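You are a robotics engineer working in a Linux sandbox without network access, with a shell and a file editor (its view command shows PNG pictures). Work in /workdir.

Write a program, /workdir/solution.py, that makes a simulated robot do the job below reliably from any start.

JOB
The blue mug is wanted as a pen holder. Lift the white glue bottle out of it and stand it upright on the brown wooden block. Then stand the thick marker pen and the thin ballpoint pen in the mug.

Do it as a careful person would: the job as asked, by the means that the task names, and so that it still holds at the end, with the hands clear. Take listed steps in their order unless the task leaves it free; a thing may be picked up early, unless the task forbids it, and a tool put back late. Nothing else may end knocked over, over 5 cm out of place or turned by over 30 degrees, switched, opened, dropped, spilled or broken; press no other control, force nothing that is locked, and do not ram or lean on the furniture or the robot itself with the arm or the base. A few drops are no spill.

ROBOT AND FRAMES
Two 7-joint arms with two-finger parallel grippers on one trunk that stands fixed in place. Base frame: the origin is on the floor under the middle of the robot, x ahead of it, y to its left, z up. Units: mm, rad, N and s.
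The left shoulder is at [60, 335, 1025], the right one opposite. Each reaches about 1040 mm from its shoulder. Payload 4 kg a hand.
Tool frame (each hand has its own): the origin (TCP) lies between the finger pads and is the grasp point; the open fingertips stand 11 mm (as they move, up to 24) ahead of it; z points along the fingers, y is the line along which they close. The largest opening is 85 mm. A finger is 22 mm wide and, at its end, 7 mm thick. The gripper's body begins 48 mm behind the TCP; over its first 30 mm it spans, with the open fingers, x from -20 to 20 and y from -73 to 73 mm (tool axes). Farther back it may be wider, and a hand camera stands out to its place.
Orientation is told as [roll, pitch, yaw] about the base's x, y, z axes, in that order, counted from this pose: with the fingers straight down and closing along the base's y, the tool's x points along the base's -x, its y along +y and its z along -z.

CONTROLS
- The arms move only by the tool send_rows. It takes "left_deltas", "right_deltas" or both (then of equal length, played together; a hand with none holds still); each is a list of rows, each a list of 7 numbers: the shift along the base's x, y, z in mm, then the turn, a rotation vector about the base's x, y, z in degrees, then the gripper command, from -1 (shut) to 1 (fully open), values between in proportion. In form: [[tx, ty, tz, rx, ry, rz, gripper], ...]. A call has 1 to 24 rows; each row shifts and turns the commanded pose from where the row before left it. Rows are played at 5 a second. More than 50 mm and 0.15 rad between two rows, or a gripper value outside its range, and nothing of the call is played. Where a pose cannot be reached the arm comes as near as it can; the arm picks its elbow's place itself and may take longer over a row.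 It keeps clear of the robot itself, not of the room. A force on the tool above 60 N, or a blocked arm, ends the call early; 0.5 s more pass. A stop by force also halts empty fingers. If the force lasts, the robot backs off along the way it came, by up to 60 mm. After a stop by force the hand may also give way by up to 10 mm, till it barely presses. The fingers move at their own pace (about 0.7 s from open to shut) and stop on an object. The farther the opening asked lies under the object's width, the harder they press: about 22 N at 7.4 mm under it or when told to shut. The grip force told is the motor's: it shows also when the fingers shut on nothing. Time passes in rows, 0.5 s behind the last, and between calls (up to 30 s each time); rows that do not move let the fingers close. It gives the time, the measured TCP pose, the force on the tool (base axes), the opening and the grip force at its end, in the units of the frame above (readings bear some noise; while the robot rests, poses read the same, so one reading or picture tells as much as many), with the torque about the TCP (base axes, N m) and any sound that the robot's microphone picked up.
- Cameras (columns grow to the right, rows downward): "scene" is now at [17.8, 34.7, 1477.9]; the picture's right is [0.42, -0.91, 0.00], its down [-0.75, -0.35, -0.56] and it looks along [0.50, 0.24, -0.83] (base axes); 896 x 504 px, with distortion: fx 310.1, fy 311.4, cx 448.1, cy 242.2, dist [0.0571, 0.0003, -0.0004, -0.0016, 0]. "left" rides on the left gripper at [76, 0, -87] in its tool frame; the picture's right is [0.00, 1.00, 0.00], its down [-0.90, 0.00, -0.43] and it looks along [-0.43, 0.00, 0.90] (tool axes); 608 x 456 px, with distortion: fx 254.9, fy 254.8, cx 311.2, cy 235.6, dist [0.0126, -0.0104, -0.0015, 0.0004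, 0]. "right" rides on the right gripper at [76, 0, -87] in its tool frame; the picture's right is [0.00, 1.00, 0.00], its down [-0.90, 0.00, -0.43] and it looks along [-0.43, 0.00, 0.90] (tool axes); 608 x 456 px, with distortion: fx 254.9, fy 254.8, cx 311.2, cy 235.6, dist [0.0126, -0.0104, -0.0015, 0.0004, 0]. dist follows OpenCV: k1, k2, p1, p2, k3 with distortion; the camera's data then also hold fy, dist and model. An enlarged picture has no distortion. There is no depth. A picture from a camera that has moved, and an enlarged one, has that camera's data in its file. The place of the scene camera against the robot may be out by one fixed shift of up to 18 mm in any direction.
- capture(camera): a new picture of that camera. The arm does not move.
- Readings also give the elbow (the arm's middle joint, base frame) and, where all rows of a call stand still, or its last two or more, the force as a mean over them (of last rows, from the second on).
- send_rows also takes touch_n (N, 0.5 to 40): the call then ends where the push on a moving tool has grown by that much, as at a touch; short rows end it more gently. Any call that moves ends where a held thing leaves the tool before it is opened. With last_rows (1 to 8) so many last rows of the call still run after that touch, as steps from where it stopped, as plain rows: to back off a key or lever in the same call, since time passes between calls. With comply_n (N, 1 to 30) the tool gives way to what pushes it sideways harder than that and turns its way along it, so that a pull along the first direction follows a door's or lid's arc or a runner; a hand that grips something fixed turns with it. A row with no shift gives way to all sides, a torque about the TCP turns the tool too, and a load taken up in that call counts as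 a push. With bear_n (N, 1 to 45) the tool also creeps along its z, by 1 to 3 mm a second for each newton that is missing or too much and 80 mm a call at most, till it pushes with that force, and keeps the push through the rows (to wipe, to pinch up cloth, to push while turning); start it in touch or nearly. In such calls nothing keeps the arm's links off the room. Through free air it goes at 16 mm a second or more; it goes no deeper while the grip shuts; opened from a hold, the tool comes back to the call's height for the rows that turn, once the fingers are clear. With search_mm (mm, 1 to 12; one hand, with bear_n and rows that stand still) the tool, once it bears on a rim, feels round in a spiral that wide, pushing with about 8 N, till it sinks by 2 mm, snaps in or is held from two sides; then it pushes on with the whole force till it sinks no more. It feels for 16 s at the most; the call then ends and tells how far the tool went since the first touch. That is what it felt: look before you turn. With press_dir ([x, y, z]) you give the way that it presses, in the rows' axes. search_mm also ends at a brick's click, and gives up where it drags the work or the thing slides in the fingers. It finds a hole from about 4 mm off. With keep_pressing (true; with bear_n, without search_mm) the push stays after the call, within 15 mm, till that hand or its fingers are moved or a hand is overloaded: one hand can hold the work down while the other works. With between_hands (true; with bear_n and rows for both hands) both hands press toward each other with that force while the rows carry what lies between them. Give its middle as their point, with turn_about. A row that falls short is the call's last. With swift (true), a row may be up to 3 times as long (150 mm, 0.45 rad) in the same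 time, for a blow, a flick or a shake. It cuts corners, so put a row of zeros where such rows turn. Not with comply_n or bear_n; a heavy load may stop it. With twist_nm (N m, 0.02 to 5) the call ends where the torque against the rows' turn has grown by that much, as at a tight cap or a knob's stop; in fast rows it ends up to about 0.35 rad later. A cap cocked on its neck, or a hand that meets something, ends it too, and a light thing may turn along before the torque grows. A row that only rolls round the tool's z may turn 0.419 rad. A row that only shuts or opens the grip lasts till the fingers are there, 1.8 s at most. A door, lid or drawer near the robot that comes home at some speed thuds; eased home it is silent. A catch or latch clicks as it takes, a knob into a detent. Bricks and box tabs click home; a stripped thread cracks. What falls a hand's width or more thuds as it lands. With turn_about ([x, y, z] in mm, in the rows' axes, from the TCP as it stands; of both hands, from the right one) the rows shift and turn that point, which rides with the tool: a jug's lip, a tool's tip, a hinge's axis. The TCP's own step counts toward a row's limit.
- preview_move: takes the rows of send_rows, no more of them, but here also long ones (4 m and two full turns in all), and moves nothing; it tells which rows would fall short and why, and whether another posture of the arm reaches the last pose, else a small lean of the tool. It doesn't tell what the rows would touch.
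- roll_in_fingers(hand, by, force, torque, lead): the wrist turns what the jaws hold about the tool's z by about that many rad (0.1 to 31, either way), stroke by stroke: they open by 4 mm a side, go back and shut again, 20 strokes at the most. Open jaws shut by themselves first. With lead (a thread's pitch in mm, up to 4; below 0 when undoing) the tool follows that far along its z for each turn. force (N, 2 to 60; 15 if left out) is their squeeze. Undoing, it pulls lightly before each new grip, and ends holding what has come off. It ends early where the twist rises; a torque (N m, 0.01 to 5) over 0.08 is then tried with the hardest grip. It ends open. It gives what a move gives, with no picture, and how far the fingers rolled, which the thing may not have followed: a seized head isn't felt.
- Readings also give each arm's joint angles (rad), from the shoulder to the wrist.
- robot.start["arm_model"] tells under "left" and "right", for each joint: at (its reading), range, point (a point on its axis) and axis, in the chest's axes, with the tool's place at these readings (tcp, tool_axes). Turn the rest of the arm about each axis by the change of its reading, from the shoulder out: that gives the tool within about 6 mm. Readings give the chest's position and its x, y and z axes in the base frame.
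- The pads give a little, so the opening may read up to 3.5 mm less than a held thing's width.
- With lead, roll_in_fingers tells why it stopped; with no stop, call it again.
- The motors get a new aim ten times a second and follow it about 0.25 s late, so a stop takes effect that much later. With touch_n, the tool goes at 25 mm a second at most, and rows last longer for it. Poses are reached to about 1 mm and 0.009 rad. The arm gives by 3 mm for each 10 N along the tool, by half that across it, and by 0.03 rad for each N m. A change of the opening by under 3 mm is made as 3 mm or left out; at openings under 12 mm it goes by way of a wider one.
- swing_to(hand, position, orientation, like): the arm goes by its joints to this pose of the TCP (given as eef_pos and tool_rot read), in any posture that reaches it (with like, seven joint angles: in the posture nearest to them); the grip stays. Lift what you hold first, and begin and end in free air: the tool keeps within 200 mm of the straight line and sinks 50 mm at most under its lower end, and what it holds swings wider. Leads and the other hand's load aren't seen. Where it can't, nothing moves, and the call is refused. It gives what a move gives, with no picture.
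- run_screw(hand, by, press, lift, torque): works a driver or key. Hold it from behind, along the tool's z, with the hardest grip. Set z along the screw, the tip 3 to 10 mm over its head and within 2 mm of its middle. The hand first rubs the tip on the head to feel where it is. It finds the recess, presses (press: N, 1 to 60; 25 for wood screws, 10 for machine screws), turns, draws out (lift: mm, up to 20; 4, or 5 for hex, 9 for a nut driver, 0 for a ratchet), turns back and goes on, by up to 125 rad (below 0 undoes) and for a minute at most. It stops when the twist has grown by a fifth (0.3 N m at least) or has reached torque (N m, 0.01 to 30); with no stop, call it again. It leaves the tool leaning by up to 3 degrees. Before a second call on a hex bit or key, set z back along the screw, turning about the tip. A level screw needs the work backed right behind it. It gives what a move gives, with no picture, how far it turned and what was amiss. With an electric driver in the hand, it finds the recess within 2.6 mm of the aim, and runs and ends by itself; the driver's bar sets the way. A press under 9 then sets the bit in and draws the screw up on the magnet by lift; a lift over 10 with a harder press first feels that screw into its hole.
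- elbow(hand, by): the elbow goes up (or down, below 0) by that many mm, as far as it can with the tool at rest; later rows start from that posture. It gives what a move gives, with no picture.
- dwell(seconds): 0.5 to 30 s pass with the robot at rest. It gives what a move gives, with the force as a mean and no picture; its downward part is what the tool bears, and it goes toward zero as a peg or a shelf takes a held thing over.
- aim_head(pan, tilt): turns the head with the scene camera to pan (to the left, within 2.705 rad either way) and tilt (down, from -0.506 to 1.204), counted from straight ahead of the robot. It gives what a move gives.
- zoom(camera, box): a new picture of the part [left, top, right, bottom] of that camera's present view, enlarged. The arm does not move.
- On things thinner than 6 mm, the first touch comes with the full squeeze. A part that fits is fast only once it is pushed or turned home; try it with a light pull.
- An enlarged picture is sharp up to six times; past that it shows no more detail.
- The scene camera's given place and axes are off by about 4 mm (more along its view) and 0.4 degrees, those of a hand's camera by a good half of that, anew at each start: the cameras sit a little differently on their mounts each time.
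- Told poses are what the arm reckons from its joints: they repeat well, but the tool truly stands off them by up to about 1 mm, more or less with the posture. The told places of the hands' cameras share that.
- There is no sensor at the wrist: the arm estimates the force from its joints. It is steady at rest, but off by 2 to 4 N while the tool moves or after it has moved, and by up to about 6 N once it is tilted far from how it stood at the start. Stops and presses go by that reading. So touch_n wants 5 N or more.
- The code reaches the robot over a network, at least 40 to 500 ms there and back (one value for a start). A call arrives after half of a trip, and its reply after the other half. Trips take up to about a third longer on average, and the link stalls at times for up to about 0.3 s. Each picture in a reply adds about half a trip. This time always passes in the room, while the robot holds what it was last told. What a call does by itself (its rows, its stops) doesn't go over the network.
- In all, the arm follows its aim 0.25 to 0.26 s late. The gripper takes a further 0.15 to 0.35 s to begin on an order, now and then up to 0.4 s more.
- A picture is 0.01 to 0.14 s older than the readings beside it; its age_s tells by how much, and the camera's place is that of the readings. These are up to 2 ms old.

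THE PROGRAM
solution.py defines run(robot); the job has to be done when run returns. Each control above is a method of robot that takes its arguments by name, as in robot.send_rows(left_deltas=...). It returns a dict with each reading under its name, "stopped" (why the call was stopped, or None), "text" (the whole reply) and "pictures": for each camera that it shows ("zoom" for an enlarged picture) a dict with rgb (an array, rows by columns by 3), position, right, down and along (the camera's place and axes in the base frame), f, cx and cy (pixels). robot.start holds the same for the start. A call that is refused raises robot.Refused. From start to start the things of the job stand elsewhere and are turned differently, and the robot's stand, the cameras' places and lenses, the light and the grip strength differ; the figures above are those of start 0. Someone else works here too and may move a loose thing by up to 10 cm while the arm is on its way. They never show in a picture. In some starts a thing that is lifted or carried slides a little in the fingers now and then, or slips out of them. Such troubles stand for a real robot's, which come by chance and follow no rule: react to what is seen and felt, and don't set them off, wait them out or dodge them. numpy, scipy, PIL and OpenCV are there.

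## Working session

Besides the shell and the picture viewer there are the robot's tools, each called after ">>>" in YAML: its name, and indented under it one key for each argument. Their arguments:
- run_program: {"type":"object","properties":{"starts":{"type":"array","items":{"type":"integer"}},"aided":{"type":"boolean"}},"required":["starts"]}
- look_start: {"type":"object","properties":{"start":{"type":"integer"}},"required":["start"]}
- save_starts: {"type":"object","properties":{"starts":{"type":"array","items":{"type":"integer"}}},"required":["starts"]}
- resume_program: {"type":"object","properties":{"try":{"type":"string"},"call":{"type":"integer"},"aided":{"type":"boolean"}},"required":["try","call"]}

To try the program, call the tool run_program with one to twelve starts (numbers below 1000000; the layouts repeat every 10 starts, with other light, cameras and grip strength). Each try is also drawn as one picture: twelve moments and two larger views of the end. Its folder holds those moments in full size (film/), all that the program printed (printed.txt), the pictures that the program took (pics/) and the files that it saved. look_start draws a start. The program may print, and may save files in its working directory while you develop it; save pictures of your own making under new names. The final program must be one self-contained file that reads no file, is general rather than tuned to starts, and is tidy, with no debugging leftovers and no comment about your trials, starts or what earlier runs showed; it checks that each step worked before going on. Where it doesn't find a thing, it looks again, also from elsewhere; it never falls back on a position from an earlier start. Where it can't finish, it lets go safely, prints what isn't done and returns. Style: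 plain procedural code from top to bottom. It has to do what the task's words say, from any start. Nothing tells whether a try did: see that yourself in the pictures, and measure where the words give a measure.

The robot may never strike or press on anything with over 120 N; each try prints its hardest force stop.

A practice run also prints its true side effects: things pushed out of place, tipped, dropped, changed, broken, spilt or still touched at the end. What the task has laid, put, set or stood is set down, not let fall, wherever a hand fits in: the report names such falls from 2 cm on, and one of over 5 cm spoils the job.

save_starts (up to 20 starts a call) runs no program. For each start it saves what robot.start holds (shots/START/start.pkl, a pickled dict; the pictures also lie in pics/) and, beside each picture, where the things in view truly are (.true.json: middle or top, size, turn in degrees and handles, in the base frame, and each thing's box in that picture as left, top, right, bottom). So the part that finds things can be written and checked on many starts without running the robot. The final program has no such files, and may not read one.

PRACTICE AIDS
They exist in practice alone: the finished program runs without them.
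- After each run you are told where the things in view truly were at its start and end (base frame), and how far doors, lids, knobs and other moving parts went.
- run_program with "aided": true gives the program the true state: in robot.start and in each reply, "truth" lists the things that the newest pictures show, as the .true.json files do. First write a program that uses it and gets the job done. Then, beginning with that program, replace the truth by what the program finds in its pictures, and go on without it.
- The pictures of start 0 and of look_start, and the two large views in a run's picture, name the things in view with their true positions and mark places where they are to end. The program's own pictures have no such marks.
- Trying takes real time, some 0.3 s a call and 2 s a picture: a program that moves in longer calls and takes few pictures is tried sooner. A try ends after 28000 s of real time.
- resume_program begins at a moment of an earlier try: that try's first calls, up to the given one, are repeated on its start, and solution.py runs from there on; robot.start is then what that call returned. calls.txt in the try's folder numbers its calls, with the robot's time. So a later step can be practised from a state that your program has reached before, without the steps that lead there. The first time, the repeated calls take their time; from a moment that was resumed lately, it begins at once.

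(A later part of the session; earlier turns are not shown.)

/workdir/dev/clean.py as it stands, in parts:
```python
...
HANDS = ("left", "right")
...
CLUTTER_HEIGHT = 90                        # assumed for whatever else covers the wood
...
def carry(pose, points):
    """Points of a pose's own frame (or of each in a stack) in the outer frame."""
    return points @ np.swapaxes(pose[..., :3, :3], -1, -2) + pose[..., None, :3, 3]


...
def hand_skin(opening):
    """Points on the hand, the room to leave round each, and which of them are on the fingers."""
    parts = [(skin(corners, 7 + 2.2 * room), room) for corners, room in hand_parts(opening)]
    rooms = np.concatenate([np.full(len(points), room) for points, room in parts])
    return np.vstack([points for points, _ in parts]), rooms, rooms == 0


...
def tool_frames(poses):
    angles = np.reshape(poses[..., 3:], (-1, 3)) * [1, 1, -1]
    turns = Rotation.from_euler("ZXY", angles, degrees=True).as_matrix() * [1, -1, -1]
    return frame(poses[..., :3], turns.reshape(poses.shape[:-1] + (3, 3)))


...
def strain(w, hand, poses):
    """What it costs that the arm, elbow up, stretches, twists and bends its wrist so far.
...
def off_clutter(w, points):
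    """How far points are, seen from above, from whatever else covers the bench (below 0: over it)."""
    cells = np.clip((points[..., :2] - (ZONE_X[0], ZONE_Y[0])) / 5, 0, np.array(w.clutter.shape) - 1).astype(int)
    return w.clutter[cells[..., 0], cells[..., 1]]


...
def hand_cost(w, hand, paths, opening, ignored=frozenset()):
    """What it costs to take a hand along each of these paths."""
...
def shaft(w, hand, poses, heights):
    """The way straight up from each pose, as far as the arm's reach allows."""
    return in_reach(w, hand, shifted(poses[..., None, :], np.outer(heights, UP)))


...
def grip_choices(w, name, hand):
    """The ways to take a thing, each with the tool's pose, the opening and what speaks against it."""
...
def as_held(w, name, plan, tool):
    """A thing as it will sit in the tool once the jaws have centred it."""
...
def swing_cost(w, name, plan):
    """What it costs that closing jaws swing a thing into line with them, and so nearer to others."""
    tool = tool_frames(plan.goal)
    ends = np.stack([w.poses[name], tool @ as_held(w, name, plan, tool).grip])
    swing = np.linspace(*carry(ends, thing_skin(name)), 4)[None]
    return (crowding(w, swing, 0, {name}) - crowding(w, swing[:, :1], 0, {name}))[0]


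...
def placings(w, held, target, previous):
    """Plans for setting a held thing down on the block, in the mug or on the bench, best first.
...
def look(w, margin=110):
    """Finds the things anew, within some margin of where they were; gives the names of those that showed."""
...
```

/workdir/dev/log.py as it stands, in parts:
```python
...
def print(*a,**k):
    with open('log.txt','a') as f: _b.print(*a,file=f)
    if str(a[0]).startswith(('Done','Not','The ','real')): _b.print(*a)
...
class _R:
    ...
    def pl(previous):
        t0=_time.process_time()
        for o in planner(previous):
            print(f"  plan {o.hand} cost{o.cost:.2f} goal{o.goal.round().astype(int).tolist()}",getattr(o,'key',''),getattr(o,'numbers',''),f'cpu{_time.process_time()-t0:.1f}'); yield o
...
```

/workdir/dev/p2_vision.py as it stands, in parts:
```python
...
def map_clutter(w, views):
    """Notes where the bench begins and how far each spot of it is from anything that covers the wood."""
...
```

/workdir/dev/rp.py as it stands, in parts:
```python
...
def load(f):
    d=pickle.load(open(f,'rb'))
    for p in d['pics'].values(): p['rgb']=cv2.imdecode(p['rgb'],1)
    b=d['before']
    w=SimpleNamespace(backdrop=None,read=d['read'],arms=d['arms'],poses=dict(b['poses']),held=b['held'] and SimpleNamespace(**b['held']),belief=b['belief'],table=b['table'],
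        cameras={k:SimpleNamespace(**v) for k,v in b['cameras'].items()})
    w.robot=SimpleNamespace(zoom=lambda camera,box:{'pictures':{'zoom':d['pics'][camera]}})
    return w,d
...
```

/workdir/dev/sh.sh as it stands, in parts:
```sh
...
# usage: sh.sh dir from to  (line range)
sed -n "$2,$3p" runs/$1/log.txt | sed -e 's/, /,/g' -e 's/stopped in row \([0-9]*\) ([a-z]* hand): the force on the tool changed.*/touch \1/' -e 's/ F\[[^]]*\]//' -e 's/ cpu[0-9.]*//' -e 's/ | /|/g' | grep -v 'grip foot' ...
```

View /workdir/my/fh3.png

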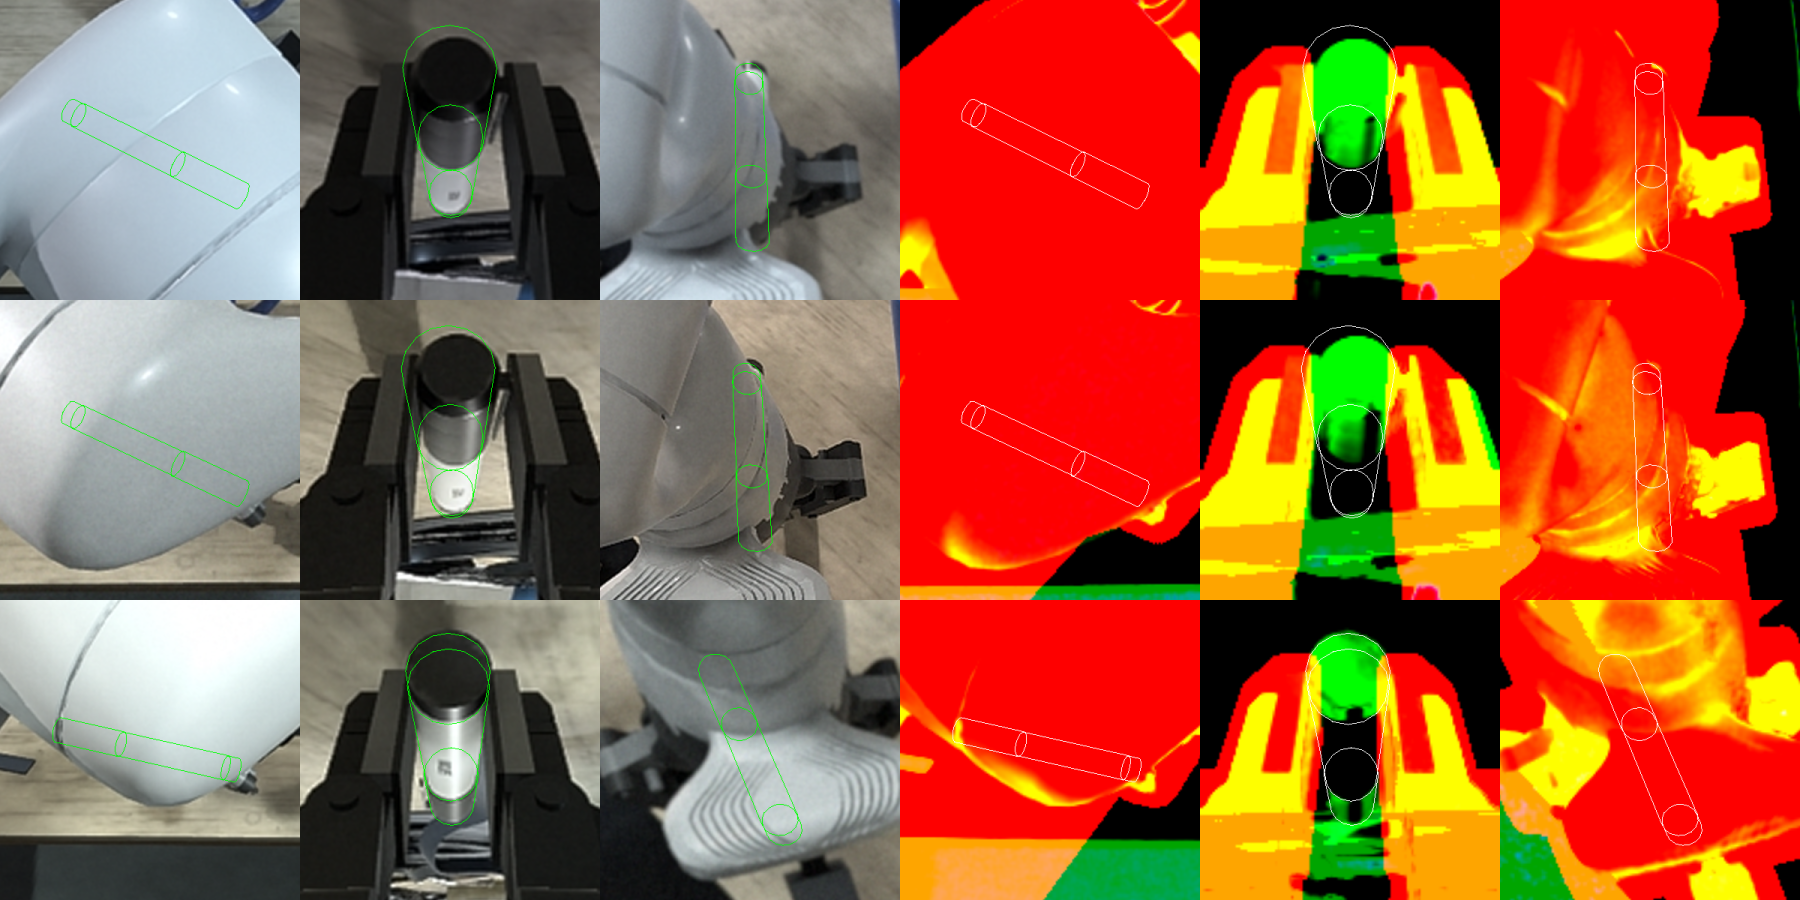

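>>> run_program:
  starts: [154,160,163,164,165,166,167,168,169,171,172,175]

```text
start 154: the program ran to its end; ended at 323 s after 148 calls; force stops 0; side effects: none; picture: runs/039_start154/film.png
truly, at the start (base frame, mm): glue bottle middle [720.0, 20.0, 859.0], turned -90.0 degrees; burnishing block middle [748.0, -173.0, 776.0], turned 145.0 degrees; marker pen middle [566.0, 81.0, 774.0], turned 114.0 degrees; mug middle [720.0, 2.0, 812.0], turned -90.0 degrees; ballpoint pen middle [620.0, -140.0, 769.0], turned -90.0 degrees
truly, at the end (base frame, mm): glue bottle middle [746.0, -172.0, 874.0], turned -69.0 degrees; burnishing block middle [748.0, -173.0, 776.0], turned 145.0 degrees; marker pen middle [727.0, 35.0, 838.0], turned -115.0 degrees; mug middle [719.0, -1.0, 812.0], turned -91.0 degrees; ballpoint pen middle [740.0, 22.0, 828.0], turned -112.0 degrees; scrubbing brush middle [657.0, -310.0, 802.0], turned 0.0 degrees; belt blank middle [690.0, 406.0, 737.0], its own corners [[1100.0, 414.0, 770.0], [486.0, 424.0, 771.0], [466.0, 403.0, 489.0], [1010.0, 383.0, 773.0]], 100% lying open; belt blank middle [687.0, 397.0, 726.0], its own corners [[1102.0, 402.0, 761.0], [476.0, 388.0, 618.0], [482.0, 320.0, 459.0], [1015.0, 371.0, 772.0]], 100% lying open; belt blank middle [702.0, 410.0, 734.0], its own corners [[1127.0, 405.0, 762.0], [471.0, 373.0, 489.0], [470.0, 355.0, 494.0], [1035.0, 384.0, 770.0]], 100% lying open; belt blank middle [703.0, 383.0, 733.0], its own corners [[1125.0, 373.0, 761.0], [496.0, 421.0, 765.0], [486.0, 326.0, 491.0], [1036.0, 348.0, 769.0]], 100% lying open; belt blank middle [692.0, 448.0, 717.0], its own corners [[1063.0, 439.0, 772.0], [424.0, 474.0, 695.0], [422.0, 445.0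, 389.0], [1152.0, 410.0, 766.0]], 100% lying open; belt blank middle [723.0, 389.0, 731.0], its own corners [[1180.0, 382.0, 761.0], [491.0, 424.0, 764.0], [484.0, 330.0, 473.0], [1119.0, 363.0, 766.0]], 100% lying open; belt blank middle [701.0, 457.0, 718.0], its own corners [[1164.0, 472.0, 768.0], [425.0, 475.0, 404.0], [425.0, 457.0, 403.0], [983.0, 432.0, 770.0]], 100% lying open; belt blank middle [670.0, 397.0, 692.0], its own corners [[1093.0, 387.0, 769.0], [452.0, 443.0, 588.0], [455.0, 412.0, 319.0], [761.0, 348.0, 766.0]], 100% lying open; belt blank middle [692.0, 434.0, 718.0], its own corners [[707.0, 456.0, 766.0], [465.0, 437.0, 540.0], [470.0, 406.0, 410.0], [1044.0, 409.0, 770.0]], 100% lying open; belt blank middle [703.0, 382.0, 718.0], its own corners [[1143.0, 358.0, 761.0], [492.0, 412.0, 761.0], [488.0, 384.0, 418.0], [1083.0, 340.0, 761.0]], 100% lying open
The bottle is not held well enough to be carried.
Done: the glue bottle stands on the block, and both pens stand in the mug.
real 536 cpu 79

start 160: the program ran to its end; ended at 253 s after 129 calls; force stops 0; side effects: none; picture: runs/039_start160/film.png
truly, at the start (base frame, mm): glue bottle middle [770.0, 120.0, 859.0], turned -90.0 degrees; burnishing block middle [834.0, -59.0, 776.0], turned -85.0 degrees; marker pen middle [594.0, -38.0, 774.0], turned -115.0 degrees; mug middle [770.0, 102.0, 812.0], turned -90.0 degrees; ballpoint pen middle [670.0, -40.0, 769.0], turned -90.0 degrees; scrubbing brush middle [707.0, -210.0, 802.0], turned 0.0 degrees
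truly, at the end (base frame, mm): glue bottle middle [834.0, -61.0, 874.0], turned -95.0 degrees; burnishing block middle [834.0, -59.0, 776.0], turned -85.0 degrees; marker pen middle [790.0, 125.0, 839.0], turned -164.0 degrees; mug middle [770.0, 101.0, 812.0], turned -90.0 degrees; ballpoint pen middle [768.0, 127.0, 822.0], turned -151.0 degrees; scrubbing brush middle [707.0, -210.0, 802.0], turned 0.0 degrees
truly, parts that move: desk lamp switch slides from 0 (shut) to 2 (open) mm: -0 at the start, -0 to -0 on the way, -0 at the end
Done: the glue bottle stands on the block, and both pens stand in the mug.
real 480 cpu 68

start 163: the program ran to its end; ended at 277 s after 139 calls; force stops 0; side effects: none; picture: runs/039_start163/film.png
truly, at the start (base frame, mm): glue bottle middle [720.0, 70.0, 859.0], turned -90.0 degrees; burnishing block middle [715.0, -96.0, 776.0], turned -92.0 degrees; marker pen middle [561.0, -74.0, 774.0], turned 60.0 degrees; mug middle [720.0, 52.0, 812.0], turned -90.0 degrees; ballpoint pen middle [620.0, -90.0, 769.0], turned -90.0 degrees; scrubbing brush middle [657.0, -260.0, 802.0], turned 0.0 degrees
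truly, at the end (base frame, mm): glue bottle middle [718.0, -93.0, 874.0], turned -98.0 degrees; burnishing block middle [715.0, -96.0, 776.0], turned -92.0 degrees; marker pen middle [740.0, 77.0, 839.0], turned -150.0 degrees; mug middle [720.0, 53.0, 812.0], turned -90.0 degrees; ballpoint pen middle [707.0, 94.0, 831.0], turned -42.0 degrees; scrubbing brush middle [657.0, -260.0, 802.0], turned 0.0 degrees; belt blank middle [690.0, 456.0, 737.0], its own corners [[1100.0, 463.0, 770.0], [486.0, 473.0, 771.0], [466.0, 453.0, 489.0], [1010.0, 433.0, 773.0]], 100% lying open; belt blank middle [703.0, 433.0, 733.0], its own corners [[1125.0, 423.0, 761.0], [496.0, 471.0, 765.0], [486.0, 376.0, 491.0], [1036.0, 398.0, 769.0]], 100% lying open; belt blank middle [687.0, 447.0, 726.0], its own corners [[1102.0, 452.0, 761.0], [476.0, 438.0, 618.0], [482.0, 370.0, 459.0], [1015.0, 421.0, 772.0]], 100% lying open; belt blank middle [702.0, 460.0, 734.0], its own corners [[1127.0, 455.0, 762.0], [471.0, 423.0, 489.0], [470.0, 405.0, 494.0], [1035.0, 434.0, 770.0]], 100% lying open; belt blank middle [723.0, 438.0, 731.0], its own corners [[1180.0, 431.0, 761.0], [491.0, 474.0, 764.0], [484.0, 380.0, 473.0], [1119.0, 413.0, 766.0]], 100% lying open; belt blank middle [703.0, 432.0, 718.0], its own corners [[1143.0, 408.0, 761.0], [492.0, 462.0, 761.0], [488.0, 434.0, 418.0], [1083.0, 389.0, 761.0]], 100% lying open; belt blank middle [692.0, 498.0, 717.0], its own corners [[1063.0, 488.0, 772.0], [424.0, 524.0, 695.0], [422.0, 495.0, 389.0], [1152.0, 460.0, 766.0]], 100% lying open; belt blank middle [670.0, 447.0, 692.0], its own corners [[1093.0, 437.0, 769.0], [452.0, 493.0, 588.0], [455.0, 462.0, 319.0], [761.0, 398.0, 766.0]], 100% lying open; belt blank middle [721.0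, 471.0, 730.0], its own corners [[1180.0, 467.0, 761.0], [470.0, 444.0, 463.0], [470.0, 426.0, 466.0], [1029.0, 449.0, 770.0]], 100% lying open
Done: the glue bottle stands on the block, and both pens stand in the mug.
real 537 cpu 83

start 164: the program ran to its end; ended at 342 s after 154 calls; force stops 0; side effects: none; picture: runs/039_start164/film.png
truly, at the start (base frame, mm): glue bottle middle [720.0, 20.0, 859.0], turned -90.0 degrees; burnishing block middle [748.0, -173.0, 776.0], turned 145.0 degrees; marker pen middle [566.0, 81.0, 774.0], turned 113.0 degrees; mug middle [720.0, 2.0, 812.0], turned -90.0 degrees; ballpoint pen middle [620.0, -140.0, 769.0], turned -90.0 degrees
truly, at the end (base frame, mm): glue bottle middle [748.0, -173.0, 874.0], turned -83.0 degrees; burnishing block middle [748.0, -173.0, 776.0], turned 145.0 degrees; marker pen middle [728.0, 38.0, 839.0], turned -118.0 degrees; mug middle [720.0, 2.0, 812.0], turned -90.0 degrees; ballpoint pen middle [727.0, 17.0, 822.0], turned -131.0 degrees; scrubbing brush middle [657.0, -310.0, 802.0], turned 0.0 degrees; belt blank middle [690.0, 406.0, 737.0], its own corners [[1100.0, 413.0, 770.0], [486.0, 423.0, 771.0], [466.0, 403.0, 489.0], [1010.0, 383.0, 773.0]], 100% lying open; belt blank middle [687.0, 397.0, 726.0], its own corners [[1102.0, 402.0, 761.0], [476.0, 388.0, 618.0], [482.0, 320.0, 459.0], [1015.0, 371.0, 772.0]], 100% lying open; belt blank middle [702.0, 410.0, 734.0], its own corners [[1127.0, 405.0, 762.0], [471.0, 373.0, 489.0], [470.0, 355.0, 494.0], [1035.0, 384.0, 770.0]], 100% lying open; belt blank middle [703.0, 383.0, 733.0], its own corners [[1125.0, 373.0, 761.0], [496.0, 421.0, 765.0], [486.0, 326.0, 491.0], [1036.0, 348.0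, 769.0]], 100% lying open; belt blank middle [692.0, 448.0, 717.0], its own corners [[1063.0, 438.0, 772.0], [424.0, 474.0, 695.0], [422.0, 445.0, 389.0], [1152.0, 410.0, 766.0]], 100% lying open; belt blank middle [723.0, 388.0, 731.0], its own corners [[1180.0, 381.0, 761.0], [491.0, 424.0, 764.0], [484.0, 330.0, 473.0], [1119.0, 363.0, 766.0]], 100% lying open; belt blank middle [701.0, 457.0, 718.0], its own corners [[1164.0, 472.0, 768.0], [425.0, 475.0, 404.0], [426.0, 457.0, 403.0], [983.0, 432.0, 770.0]], 100% lying open; belt blank middle [670.0, 397.0, 692.0], its own corners [[1093.0, 387.0, 769.0], [452.0, 443.0, 588.0], [455.0, 412.0, 319.0], [761.0, 348.0, 766.0]], 100% lying open; belt blank middle [692.0, 433.0, 718.0], its own corners [[707.0, 456.0, 766.0], [465.0, 437.0, 540.0], [470.0, 406.0, 410.0], [1044.0, 409.0, 770.0]], 100% lying open; belt blank middle [703.0, 382.0, 718.0], its own corners [[1143.0, 358.0, 761.0], [492.0, 412.0, 761.0], [488.0, 384.0, 418.0], [1083.0, 339.0, 761.0]], 100% lying open
The ballpoint has left the fingers.
Done: the glue bottle stands on the block, and both pens stand in the mug.
real 576 cpu 88

start 165: the program ran to its end; ended at 1056 s after 433 calls; force stops 0; side effects: none; picture: runs/039_start165/film.png
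truly, at the start (base frame, mm): glue bottle middle [820.0, 70.0, 859.0], turned -90.0 degrees; burnishing block middle [887.0, -125.0, 776.0], turned 177.0 degrees; marker pen middle [634.0, -50.0, 774.0], turned 72.0 degrees; mug middle [820.0, 52.0, 812.0], turned -90.0 degrees; ballpoint pen middle [720.0, -90.0, 769.0], turned -90.0 degrees
truly, at the end (base frame, mm): glue bottle middle [888.0, -121.0, 874.0], turned -132.0 degrees; burnishing block middle [887.0, -125.0, 776.0], turned 177.0 degrees; marker pen middle [822.0, 91.0, 839.0], turned -93.0 degrees; mug middle [820.0, 52.0, 812.0], turned -90.0 degrees; ballpoint pen middle [781.0, -90.0, 769.0], turned -90.0 degrees; scrubbing brush middle [749.0, -284.0, 802.0], turned -4.0 degrees
truly, parts that move: desk lamp switch slides from 0 (shut) to 2 (open) mm: -0 at the start, -0 to -0 on the way, -0 at the end
Not done, or not to be seen: the ballpoint to the mug
real 1391 cpu 431

start 166: the program ran to its end; ended at 420 s after 187 calls; force stops 0; side effects: none; picture: runs/039_start166/film.png
truly, at the start (base frame, mm): glue bottle middle [770.0, 20.0, 859.0], turned -90.0 degrees; burnishing block middle [894.0, -84.0, 776.0], turned 97.0 degrees; marker pen middle [585.0, 33.0, 774.0], turned -84.0 degrees; mug middle [770.0, 2.0, 812.0], turned -90.0 degrees; ballpoint pen middle [670.0, -140.0, 769.0], turned -90.0 degrees; scrubbing brush middle [707.0, -310.0, 802.0], turned 0.0 degrees
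truly, at the end (base frame, mm): glue bottle middle [895.0, -82.0, 874.0], turned -95.0 degrees; burnishing block middle [894.0, -84.0, 776.0], turned 97.0 degrees; marker pen middle [790.0, 18.0, 839.0], turned 162.0 degrees; mug middle [769.0, 3.0, 812.0], turned -90.0 degrees; ballpoint pen middle [781.0, 2.0, 829.0], turned -3.0 degrees; scrubbing brush middle [708.0, -312.0, 802.0], turned 1.0 degrees; belt blank middle [740.0, 406.0, 737.0], its own corners [[1150.0, 413.0, 770.0], [536.0, 423.0, 771.0], [516.0, 403.0, 489.0], [1060.0, 383.0, 773.0]], 100% lying open; belt blank middle [737.0, 397.0, 726.0], its own corners [[1152.0, 402.0, 761.0], [526.0, 388.0, 618.0], [532.0, 320.0, 459.0], [1065.0, 371.0, 772.0]], 100% lying open
truly, parts that move: desk lamp switch slides from 0 (shut) to 2 (open) mm: -0 at the start, -0 to -0 on the way, -0 at the end; kitchen scale tare button slides from 0 (shut) to 2 (open) mm: -0 at the start, -0 to -0 on the way, -0 at the end
The ballpoint has left the fingers.
Done: the glue bottle stands on the block, and both pens stand in the mug.
real 665 cpu 116

start 167: the program ran to its end; ended at 288 s after 132 calls; force stops 0; side effects: none; picture: runs/039_start167/film.png
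truly, at the start (base frame, mm): glue bottle middle [770.0, 20.0, 859.0], turned -90.0 degrees; burnishing block middle [832.0, -177.0, 776.0], turned 155.0 degrees; marker pen middle [631.0, 42.0, 774.0], turned -123.0 degrees; mug middle [770.0, 2.0, 812.0], turned -90.0 degrees; ballpoint pen middle [670.0, -140.0, 769.0], turned -90.0 degrees; scrubbing brush middle [707.0, -310.0, 802.0], turned 0.0 degrees
truly, at the end (base frame, mm): glue bottle middle [833.0, -178.0, 874.0], turned -133.0 degrees; burnishing block middle [832.0, -177.0, 776.0], turned 155.0 degrees; marker pen middle [774.0, -2.0, 839.0], turned -71.0 degrees; mug middle [770.0, 2.0, 812.0], turned -90.0 degrees; ballpoint pen middle [788.0, 20.0, 828.0], turned 144.0 degrees; scrubbing brush middle [707.0, -310.0, 802.0], turned 0.0 degrees; belt blank middle [740.0, 406.0, 737.0], its own corners [[1150.0, 413.0, 770.0], [536.0, 423.0, 771.0], [516.0, 403.0, 489.0], [1060.0, 383.0, 773.0]], 100% lying open; belt blank middle [737.0, 397.0, 726.0], its own corners [[1152.0, 402.0, 761.0], [526.0, 388.0, 618.0], [532.0, 320.0, 459.0], [1065.0, 371.0, 772.0]], 100% lying open
truly, parts that move: desk lamp switch slides from 0 (shut) to 2 (open) mm: -0 at the start, -0 to -0 on the way, -0 at the end
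Done: the glue bottle stands on the block, and both pens stand in the mug.
real 512 cpu 77

start 168: the program ran to its end; ended at 262 s after 131 calls; force stops 0; side effects: none; picture: runs/039_start168/film.png
truly, at the start (base frame, mm): glue bottle middle [820.0, 120.0, 859.0], turned -90.0 degrees; burnishing block middle [918.0, -76.0, 776.0], turned 91.0 degrees; marker pen middle [652.0, 195.0, 774.0], turned 74.0 degrees; mug middle [820.0, 102.0, 812.0], turned -90.0 degrees; ballpoint pen middle [720.0, -40.0, 769.0], turned -90.0 degrees
truly, at the end (base frame, mm): glue bottle middle [918.0, -77.0, 874.0], turned -89.0 degrees; burnishing block middle [918.0, -76.0, 776.0], turned 91.0 degrees; marker pen middle [840.0, 123.0, 838.0], turned -151.0 degrees; mug middle [820.0, 101.0, 812.0], turned -90.0 degrees; ballpoint pen middle [831.0, 137.0, 828.0], turned -167.0 degrees; scrubbing brush middle [757.0, -210.0, 802.0], turned 0.0 degrees
truly, parts that move: desk lamp switch slides from 0 (shut) to 2 (open) mm: -0 at the start, -0 to -0 on the way, -0 at the end
Done: the glue bottle stands on the block, and both pens stand in the mug.
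real 502 cpu 77

start 169: the program ran to its end; ended at 250 s after 127 calls; force stops 0; side effects: none; picture: runs/039_start169/film.png
truly, at the start (base frame, mm): glue bottle middle [770.0, 70.0, 859.0], turned -90.0 degrees; burnishing block middle [852.0, -129.0, 776.0], turned 46.0 degrees; marker pen middle [681.0, 182.0, 774.0], turned 1.0 degrees; mug middle [770.0, 52.0, 812.0], turned -90.0 degrees; ballpoint pen middle [670.0, -90.0, 769.0], turned -90.0 degrees; scrubbing brush middle [707.0, -260.0, 802.0], turned 0.0 degrees
truly, at the end (base frame, mm): glue bottle middle [851.0, -129.0, 874.0], turned -117.0 degrees; burnishing block middle [852.0, -129.0, 776.0], turned 46.0 degrees; marker pen middle [786.0, 82.0, 839.0], turned -135.0 degrees; mug middle [770.0, 52.0, 812.0], turned -90.0 degrees; ballpoint pen middle [765.0, 80.0, 823.0], turned -136.0 degrees; scrubbing brush middle [707.0, -260.0, 802.0], turned 0.0 degrees
truly, parts that move: desk lamp switch slides from 0 (shut) to 2 (open) mm: -0 at the start, -0 to -0 on the way, -0 at the end
Done: the glue bottle stands on the block, and both pens stand in the mug.
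real 465 cpu 70

start 171: the program ran to its end; ended at 397 s after 181 calls; force stops 0; side effects: none; picture: runs/039_start171/film.png
truly, at the start (base frame, mm): glue bottle middle [820.0, 120.0, 859.0], turned -90.0 degrees; burnishing block middle [866.0, -79.0, 776.0], turned -21.0 degrees; marker pen middle [677.0, 226.0, 774.0], turned -153.0 degrees; mug middle [820.0, 102.0, 812.0], turned -90.0 degrees; ballpoint pen middle [720.0, -40.0, 769.0], turned -90.0 degrees
truly, at the end (base frame, mm): glue bottle middle [868.0, -78.0, 874.0], turned -56.0 degrees; burnishing block middle [866.0, -79.0, 776.0], turned -21.0 degrees; marker pen middle [830.0, 101.0, 839.0], turned -47.0 degrees; mug middle [820.0, 102.0, 812.0], turned -90.0 degrees; ballpoint pen middle [822.0, 126.0, 822.0], turned -176.0 degrees; scrubbing brush middle [757.0, -210.0, 802.0], turned 0.0 degrees
truly, parts that move: desk lamp switch slides from 0 (shut) to 2 (open) mm: -0 at the start, -0 to -0 on the way, -0 at the end
The marker has left the fingers.
The ballpoint has left the fingers.
Done: the glue bottle stands on the block, and both pens stand in the mug.
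real 609 cpu 98

start 172: the program ran to its end; ended at 326 s after 156 calls; force stops 0; side effects: none; picture: runs/039_start172/film.png
truly, at the start (base frame, mm): glue bottle middle [820.0, 70.0, 859.0], turned -90.0 degrees; burnishing block middle [917.0, 100.0, 776.0], turned -85.0 degrees; marker pen middle [641.0, -152.0, 774.0], turned 123.0 degrees; mug middle [820.0, 52.0, 812.0], turned -90.0 degrees; ballpoint pen middle [720.0, -90.0, 769.0], turned -90.0 degrees
truly, at the end (base frame, mm): glue bottle middle [916.0, 100.0, 874.0], turned -82.0 degrees; burnishing block middle [917.0, 100.0, 776.0], turned -85.0 degrees; marker pen middle [827.0, 89.0, 840.0], turned 71.0 degrees; mug middle [820.0, 52.0, 812.0], turned -90.0 degrees; ballpoint pen middle [835.0, 64.0, 827.0], turned -164.0 degrees; scrubbing brush middle [757.0, -260.0, 802.0], turned 0.0 degrees
truly, parts that move: desk lamp switch slides from 0 (shut) to 2 (open) mm: -0 at the start, -0 to -0 on the way, -0 at the end
Done: the glue bottle stands on the block, and both pens stand in the mug.
real 561 cpu 87

start 175: the program ran to its end; ended at 258 s after 129 calls; force stops 0; side effects: none; picture: runs/039_start175/film.png
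truly, at the start (base frame, mm): glue bottle middle [820.0, 70.0, 859.0], turned -90.0 degrees; burnishing block middle [887.0, -125.0, 776.0], turned 177.0 degrees; marker pen middle [634.0, -50.0, 774.0], turned 72.0 degrees; mug middle [820.0, 52.0, 812.0], turned -90.0 degrees; ballpoint pen middle [720.0, -90.0, 769.0], turned -90.0 degrees
truly, at the end (base frame, mm): glue bottle middle [885.0, -127.0, 874.0], turned -133.0 degrees; burnishing block middle [887.0, -125.0, 776.0], turned 177.0 degrees; marker pen middle [840.0, 75.0, 839.0], turned -155.0 degrees; mug middle [819.0, 52.0, 812.0], turned -90.0 degrees; ballpoint pen middle [807.0, 93.0, 830.0], turned -91.0 degrees; scrubbing brush middle [757.0, -260.0, 802.0], turned 0.0 degrees
truly, parts that move: desk lamp switch slides from 0 (shut) to 2 (open) mm: -0 at the start, -0 to -0 on the way, -0 at the end
Done: the glue bottle stands on the block, and both pens stand in the mug.
real 481 cpu 69
```

```bash
cd /workdir; n=$(grep -n "CLOSE_IN {'ballpoint'}" runs/039_start165/log.txt | head -1 | cut -d: -f1); sed -n "$n,\$p" runs/039_start165/log.txt | grep -v "^LOOK.*bal m[0-9.]* s[0-9.]*$" | sed -e 's/, /,/g' -e 's/stopped in row \([0-9]*\) ([a-z]* hand): the force on the tool changed.*/touch \1/' -e 's/ cpu[0-9.]*//' -e 's/ | /|/g' -e 's/ q\[[^]]*\]//' | grep -v "SWING\|1080,\|1081,\|1079," | cut -c1-160 | head -70; echo; grep "STOP" runs/039_start165/log.txt | sed -e 's/, /,/g' -e 's/stopped in row \([0-9]*\) ([a-z]* hand): the force on the tool changed.*/touch \1/' -e 's/ q\[[^]]*\]//' | cut -c1-120
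```

```text
CLOSE_IN {'ballpoint'} None
  plan left cost1.94 goal[718,-33,792,90,0,-36] ('left',-1,36,0,20) 
   t162 l n24 [680,2,941,80,0,-29] w28.6 F[-0.4,0.5,0.9]  
   t162 l n2 [715,-32,941,91,0,-36] w28.6 F[0.5,-0.4,1.3]  
  plan left cost1.94 goal[721,-32,791,90,0,-36] ('left',-1,36,0,20) 
   t171 l n11 [721,-33,837,90,0,-36] w28.6 F[-0.4,0.3,0.4]  
  plan left cost1.94 goal[721,-32,791,90,0,-36] ('left',-1,36,0,20) 
   t176 l n1 [721,-32,836,89,0,-36] w28.6 F[-0.6,0.2,1.9]  
   t178 l n9 [720,-32,804,89,0,-36] w28.6 F[-0.5,1.1,0.5]  
   t182 l n24 [721,-32,790,90,0,-36] w28.9 F[-0.4,0.5,3.0] STOP touch 19
   t183 l n2 [721,-32,792,89,0,-36] w28.9 F[-1.7,-0.3,0.2]  
   t185 l n1 [721,-32,792,89,0,-36] w0.0 F[-1.8,-0.4,0.2]  
   t186 l n1 [721,-32,792,89,0,-36] w28.9 F[-1.8,-0.4,0.2]  
   t188 l n6 [721,-32,836,89,0,-36] w28.9 F[-1.6,-0.8,1.6]  
   t194 l n24 [526,267,1032,-23,0,37] w28.9 F[-0.3,-0.1,0.7]  
LOOK15 tb764.3 |mug m0.89 s2.4|bot m0.73 s2.2|blo m0.89 s1.4|mar m0.72 s1.4|bal m0.68 s2.3 @[782,-88,769] y-90 e0
CLOSE_IN {'ballpoint'} None
  plan right cost7.75 goal[780,-145,791,-105,0,-36] ('right',1,36,-15,20) 
   t211 r n24 [702,-169,1012,-88,0,-26] w32.3 F[0.4,-0.6,0.0]  
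   t212 r n3 [765,-146,1011,-105,0,-36] w32.3 F[0.1,1.0,0.5]  
  plan right cost7.75 goal[780,-142,792,-105,0,-36] ('right',1,36,-15,20) 
   t224 r n18 [780,-141,836,-104,0,-36] w32.3 F[1.1,0.0,1.4]  
  plan right cost7.75 goal[780,-143,792,-105,0,-36] ('right',1,36,-15,20) 
   t229 r n1 [780,-142,837,-105,0,-36] w32.3 F[2.2,-0.4,1.1]  
   t230 r n9 [781,-143,826,-105,0,-36] w32.3 F[0.0,0.3,2.1] STOP touch 6
   t231 r n1 [780,-144,826,-105,0,-36] w32.3 F[1.0,-0.1,2.4]  
   t232 r n2 [780,-144,836,-105,0,-36] w32.3 F[1.0,-0.4,-0.1]  
   t238 r n24 [579,-273,1012,-2,0,25] w32.3 F[0.8,0.0,-0.1]  
CLOSE_IN {'ballpoint'} None
  plan right cost9.07 goal[780,-140,792,-105,0,-30] ('right',1,30,-15,20) 
   t255 r n24 [696,-168,1012,-88,0,-20] w32.0 F[-0.5,-0.6,-0.3]  
   t256 r n3 [750,-142,1013,-105,0,-30] w32.0 F[0.0,-0.5,0.7]  
  plan right cost9.08 goal[782,-140,792,-104,0,-30] ('right',1,30,-15,20) 
   t268 r n19 [782,-140,836,-104,0,-30] w32.0 F[0.3,-0.3,1.2]  
  plan right cost9.09 goal[782,-139,792,-104,0,-30] ('right',1,30,-15,20) 
   t273 r n1 [782,-140,837,-104,0,-30] w32.0 F[1.4,0.7,1.1]  
   t276 r n9 [782,-139,812,-104,0,-29] w32.0 F[0.2,1.0,1.6] STOP touch 9
   t276 r n1 [782,-139,812,-104,0,-30] w32.0 F[0.4,0.1,2.4]  
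   t278 r n4 [782,-139,836,-104,0,-30] w32.3 F[0.9,0.2,-0.7]  
   t283 r n24 [581,-272,1013,-2,0,26] w32.0 F[0.0,0.1,-0.6]  
CLOSE_IN {'ballpoint'} None
  plan right cost10.01 goal[779,-145,791,-105,0,-42] ('right',1,42,-15,20) 
   t300 r n24 [692,-174,1012,-83,0,-28] w32.3 F[0.1,-0.4,0.7]  
   t301 r n4 [779,-146,1011,-105,0,-42] w32.3 F[-0.5,-0.1,1.0]  
  plan right cost10.13 goal[780,-145,791,-104,0,-42] ('right',1,42,-15,20) 
   t313 r n18 [780,-145,839,-104,0,-42] w32.3 F[0.0,0.0,5.4]  
  plan right cost10.01 goal[779,-145,791,-105,0,-42] ('right',1,42,-15,20) 
   t317 r n1 [779,-146,838,-105,0,-41] w32.3 F[1.7,-0.3,5.7]  
   t319 r n9 [780,-145,836,-105,0,-40] w32.3 F[0.5,-0.8,0.6] STOP touch 4
   t319 r n1 [780,-146,836,-105,0,-41] w32.3 F[-0.1,-1.2,1.6]  
   t320 r n1 [780,-146,838,-105,0,-42] w32.3 F[1.0,0.7,3.1]  
   t326 r n24 [586,-270,1011,-5,0,20] w32.3 F[-0.9,-0.1,0.8]  
CLOSE_IN {'ballpoint'} None
  plan right cost11.32 goal[779,-142,792,-120,0,-36] ('right',1,36,-30,20) 
   t343 r n24 [702,-179,1012,-91,0,-21] w35.4 F[-0.9,-0.7,0.2]  
   t345 r n5 [779,-142,1012,-120,0,-36] w35.4 F[-0.4,0.1,0.8]  
  plan right cost11.45 goal[780,-143,792,-119,0,-36] ('right',1,36,-30,20) 
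   t355 r n19 [780,-144,838,-119,0,-36] w35.4 F[-0.8,1.0,1.6]  
  plan right cost11.36 goal[779,-143,792,-119,0,-36] ('right',1,36,-30,20) 
   t360 r n1 [779,-143,837,-119,0,-36] w35.4 F[-0.5,-0.2,-0.1]  
   t362 r n9 [781,-142,822,-119,0,-35] w35.4 F[0.2,0.8,1.1] STOP touch 7
   t363 r n1 [779,-142,822,-119,0,-36] w35.4 F[0.4,-0.5,1.5]  
   t364 r n2 [780,-142,837,-119,0,-36] w35.4 F[0.6,-0.3,0.3]  
   t369 r n24 [594,-266,1013,-14,0,20] w35.4 F[0.2,0.7,0.1]  
CLOSE_IN {'ballpoint'} None
  plan right cost12.14 goal[781,-139,793,-105,0,-30] ('right',1,30,-15,20) 
   t388 r n24 [694,-166,1013,-87,0,-21] w32.0 F[-1.7,0.2,1.3]  
   t389 r n3 [749,-141,1013,-104,0,-30] w32.0 F[0.0,-0.2,0.1]  
  plan right cost12.14 goal[781,-140,793,-105,0,-30] ('right',1,30,-15,20) 
   t400 r n20 [781,-140,837,-104,0,-30] w32.0 F[0.2,0.3,0.6]  

   t59 r n24 [877,-120,935,-14,0,50] w29.2 F[-0.9,-0.7,2.1] STOP touch 17
   t102 r n24 [616,-103,789,-108,1,-30] w38.1 F[0.5,0.1,2.0] STOP touch 20
   t182 l n24 [721,-32,790,90,0,-36] w28.9 F[-0.4,0.5,3.0] STOP touch 19
   t230 r n9 [781,-143,826,-105,0,-36] w32.3 F[0.0,0.3,2.1] STOP touch 6
   t276 r n9 [782,-139,812,-104,0,-29] w32.0 F[0.2,1.0,1.6] STOP touch 9
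   t319 r n9 [780,-145,836,-105,0,-40] w32.3 F[0.5,-0.8,0.6] STOP touch 4
   t362 r n9 [781,-142,822,-119,0,-35] w35.4 F[0.2,0.8,1.1] STOP touch 7
   t407 r n9 [781,-139,812,-104,0,-30] w32.0 F[0.2,-0.1,-0.3] STOP touch 9
   t476 r n9 [780,-147,837,-105,0,-41] w32.0 F[-0.2,-0.2,3.2] STOP touch 4
   t529 r n9 [778,-145,834,-120,0,-41] w35.4 F[-0.2,0.1,1.0] STOP touch 4
   t594 r n24 [781,-139,804,-104,0,-30] w31.6 F[-0.3,-1.3,-0.4] STOP touch 9
   t659 r n9 [778,-147,832,-120,0,-41] w35.4 F[-0.4,0.0,1.2] STOP touch 5
   t729 r n9 [780,-146,835,-104,1,-42] w32.0 F[1.2,0.2,0.6] STOP touch 4
   t809 r n9 [780,-142,812,-119,0,-35] w34.7 F[-0.1,-0.2,1.0] STOP touch 9
   t887 r n24 [782,-140,798,-104,0,-29] w31.6 F[0.1,0.4,2.2] STOP touch 12
   t959 r n24 [780,-144,810,-120,0,-35] w35.4 F[-0.4,0.3,-0.3] STOP touch 3
   t1043 r n9 [781,-146,831,-105,0,-41] w32.0 F[-0.1,-0.8,1.8] STOP touch 5
```

View /workdir/runs/039_start165/film.png

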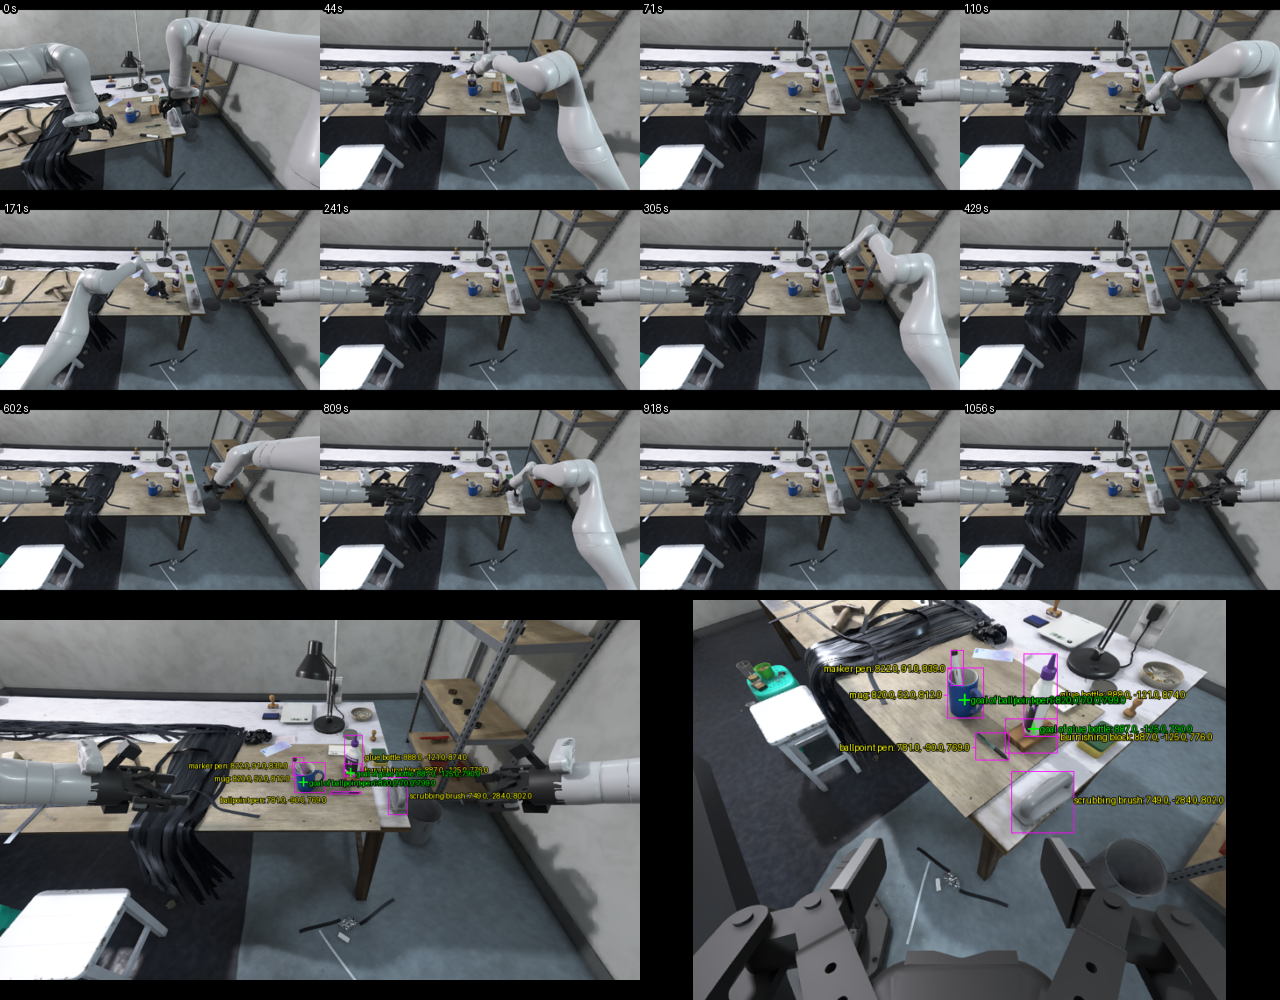

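```bash
cd /workdir; cat > dev/pt11.py <<'E'
exec(open('dev/rp.py').read())
def state(run,n):
    w,d=load(f'runs/{run}/look{n:02d}.pkl'); w.missed=[]; look(w); map_clutter(w,w.views); return w
if __name__=='__main__':
    w=state('039_start165',15); name='ballpoint'
    for x in range(660,900,30): print(x,[int(off_clutter(w,np.array([x,y,0.]))) for y in range(-320,-140,15)])
    plans=[p for h in HANDS for p in grip_choices(w,name,h)]
    for plan in plans:
        path = shaft(w, plan.hand, plan.goal, (20, 45, 70, 100, 130, 165, 200)); P=np.vstack([plan.goal, path])[None]
        plan.risk = hand_cost(w, plan.hand, P, plan.opening)[0]+swing_cost(w,name,plan); plan.st=strain(w,plan.hand,P).max()
        pts,rooms,_=hand_skin(plan.opening); pts=carry(tool_frames(P),pts)
        plan.cl=(np.maximum(off_clutter(w, pts), pts[..., 2] - w.table - CLUTTER_HEIGHT) - rooms).min()
    for p in sorted(plans,key=lambda p:p.cost+p.risk)[:24]:
        if p.key[-1]==20: print(p.key,f'cost{p.cost:.1f} risk{p.risk:.1f} strain{p.st:.1f} clutter{p.cl:.0f}',[f'{pl[0].cost:.1f}' if pl else None for t in ('mug',None) for pl in [placings(w,as_held(w,name,p,tool_frames(p.goal)),t,None)]])
E
python dev/pt11.py; grep -n "STOP\|plan \|The " runs/039_start166/log.txt | sed -e 's/, /,/g' -e 's/stopped in row \([0-9]*\) ([a-z]* hand): the force on the tool changed.*/touch \1/' -e 's/ q\[[^]]*\]//' | cut -c1-120 | tail -22
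```

```text
660 [-52, -52, -52, -52, -52, -42, -28, -14, 4, 18, 32, 47]
690 [-81, -81, -81, -76, -62, -47, -33, -19, -4, 14, 28, 42]
720 [-109, -105, -90, -76, -62, -47, -33, -19, -4, 14, 28, 42]
750 [-119, -105, -90, -76, -62, -47, -33, -19, -4, 14, 28, 42]
780 [-119, -105, -90, -76, -62, -47, -33, -19, -4, 14, 28, 42]
810 [-119, -105, -90, -76, -62, -47, -33, -19, -4, 14, 28, 42]
840 [-119, -105, -90, -76, -62, -47, -33, -19, -4, 14, 28, 42]
870 [-119, -105, -90, -76, -62, -47, -33, -19, -4, 14, 28, 42]
('right', 1, 36, -15, 20) cost1.8 risk6.0 strain1.0 clutter-66 ['4.2', '1.7']
('right', 1, 30, -15, 20) cost1.8 risk6.1 strain1.0 clutter-51 ['4.4', '1.7']
('right', 1, 42, -15, 20) cost1.9 risk6.1 strain0.7 clutter-80 ['4.2', '1.7']
('right', 1, 36, -30, 20) cost2.4 risk6.9 strain0.4 clutter-66 ['4.2', '1.7']
('right', 1, 42, -30, 20) cost2.5 risk7.0 strain0.4 clutter-77 ['4.2', '1.7']
('right', 1, 30, -30, 20) cost2.4 risk7.5 strain0.6 clutter-51 ['4.4', '1.7']
('right', -1, -20, -30, 20) cost8.7 risk2.4 strain1.2 clutter62 [None, '1.6']
('right', 1, 20, -15, 20) cost5.2 risk6.8 strain1.3 clutter-29 ['5.2', '1.7']
('right', -1, -45, -15, 20) cost11.9 risk1.6 strain0.5 clutter13 [None, '1.4']
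('right', -1, -45, -30, 20) cost12.5 risk1.4 strain0.2 clutter23 [None, '1.4']
('left', 1, -45, 30, 20) cost13.5 risk1.8 strain0.5 clutter33 [None, '1.3']
('right', 1, 20, -30, 20) cost5.8 risk10.4 strain1.1 clutter-29 ['5.2', '1.7']
('left', 1, -45, 15, 20) cost12.9 risk3.8 strain2.9 clutter38 [None, '1.3']
45:   t125 l n24 [582,97,789,96,0,-36] w38.1 F[0.2,-1.0,-1.6] STOP touch 21
52:  plan left cost1.45 goal[776,20,902,-14,1,44]  [ 9.2  0.7 10.6 -0.8  0.6  0.9] cpu0.7
57:  plan left cost0.76 goal[777,21,902,-14,1,44]  [ 9.2  0.7 10.6 -0.8  0.6  0.9] cpu0.7
61:   t163 l n13 [777,21,907,-14,1,43] w16.8 F[1.7,-2.8,-2.5] STOP touch 13
71:  plan left cost1.62 goal[671,-82,792,90,0,-36] ('left',-1,36,0,20)  cpu1.9
75:  plan left cost2.51 goal[673,-82,792,89,0,-36] ('left',-1,36,0,20)  cpu0.4
78:  plan left cost1.88 goal[672,-81,792,89,0,-36] ('left',-1,36,0,20)  cpu0.5
81:   t220 l n24 [672,-81,790,89,0,-36] w29.2 F[1.2,-0.9,-0.1] STOP touch 21
88:  plan left cost3.78 goal[746,33,896,-75,4,54]  [-50.    3.7   0.1 -11.7  -8.6   9.9] cpu1.1
89:   t233 l n24 [675,-74,852,82,0,-30] w0.0 F[1.3,-0.1,-0.5] STOP stopped in row 6 (left hand): the held thing left the
90:The ballpoint has left the fingers.
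102:  plan right cost6.20 goal[666,-167,792,-105,0,-36] ('right',1,36,0,20)  cpu1.9
106:  plan right cost6.21 goal[666,-167,791,-104,0,-36] ('right',1,36,0,20)  cpu0.5
109:  plan right cost6.21 goal[667,-167,791,-104,0,-36] ('right',1,36,0,20)  cpu0.5
111:   t299 r n9 [667,-167,810,-104,0,-36] w29.2 F[0.4,-2.1,0.9] STOP touch 9
120:  plan right cost7.68 goal[665,-166,791,-119,0,-36] ('right',1,36,-15,20)  cpu1.7
124:  plan right cost7.70 goal[666,-168,791,-119,0,-36] ('right',1,36,-15,20)  cpu0.5
127:  plan right cost7.70 goal[666,-168,792,-119,0,-36] ('right',1,36,-15,20)  cpu0.4
130:   t352 r n24 [666,-168,790,-119,0,-36] w32.0 F[1.0,-2.3,2.5] STOP touch 19
137:  plan right cost3.82 goal[753,0,895,-7,2,51]  [-33.    1.9   5.3  -5.7 -16.9   6.9] cpu1.1
143:  plan right cost2.93 goal[755,0,897,-7,2,45]  [-33.    1.9   5.3  -5.7 -16.9   6.9] cpu1.0
147:  plan right cost2.95 goal[755,0,897,-7,2,45]  [-33.    1.9   5.3  -5.7 -16.9   6.9] cpu1.2
```

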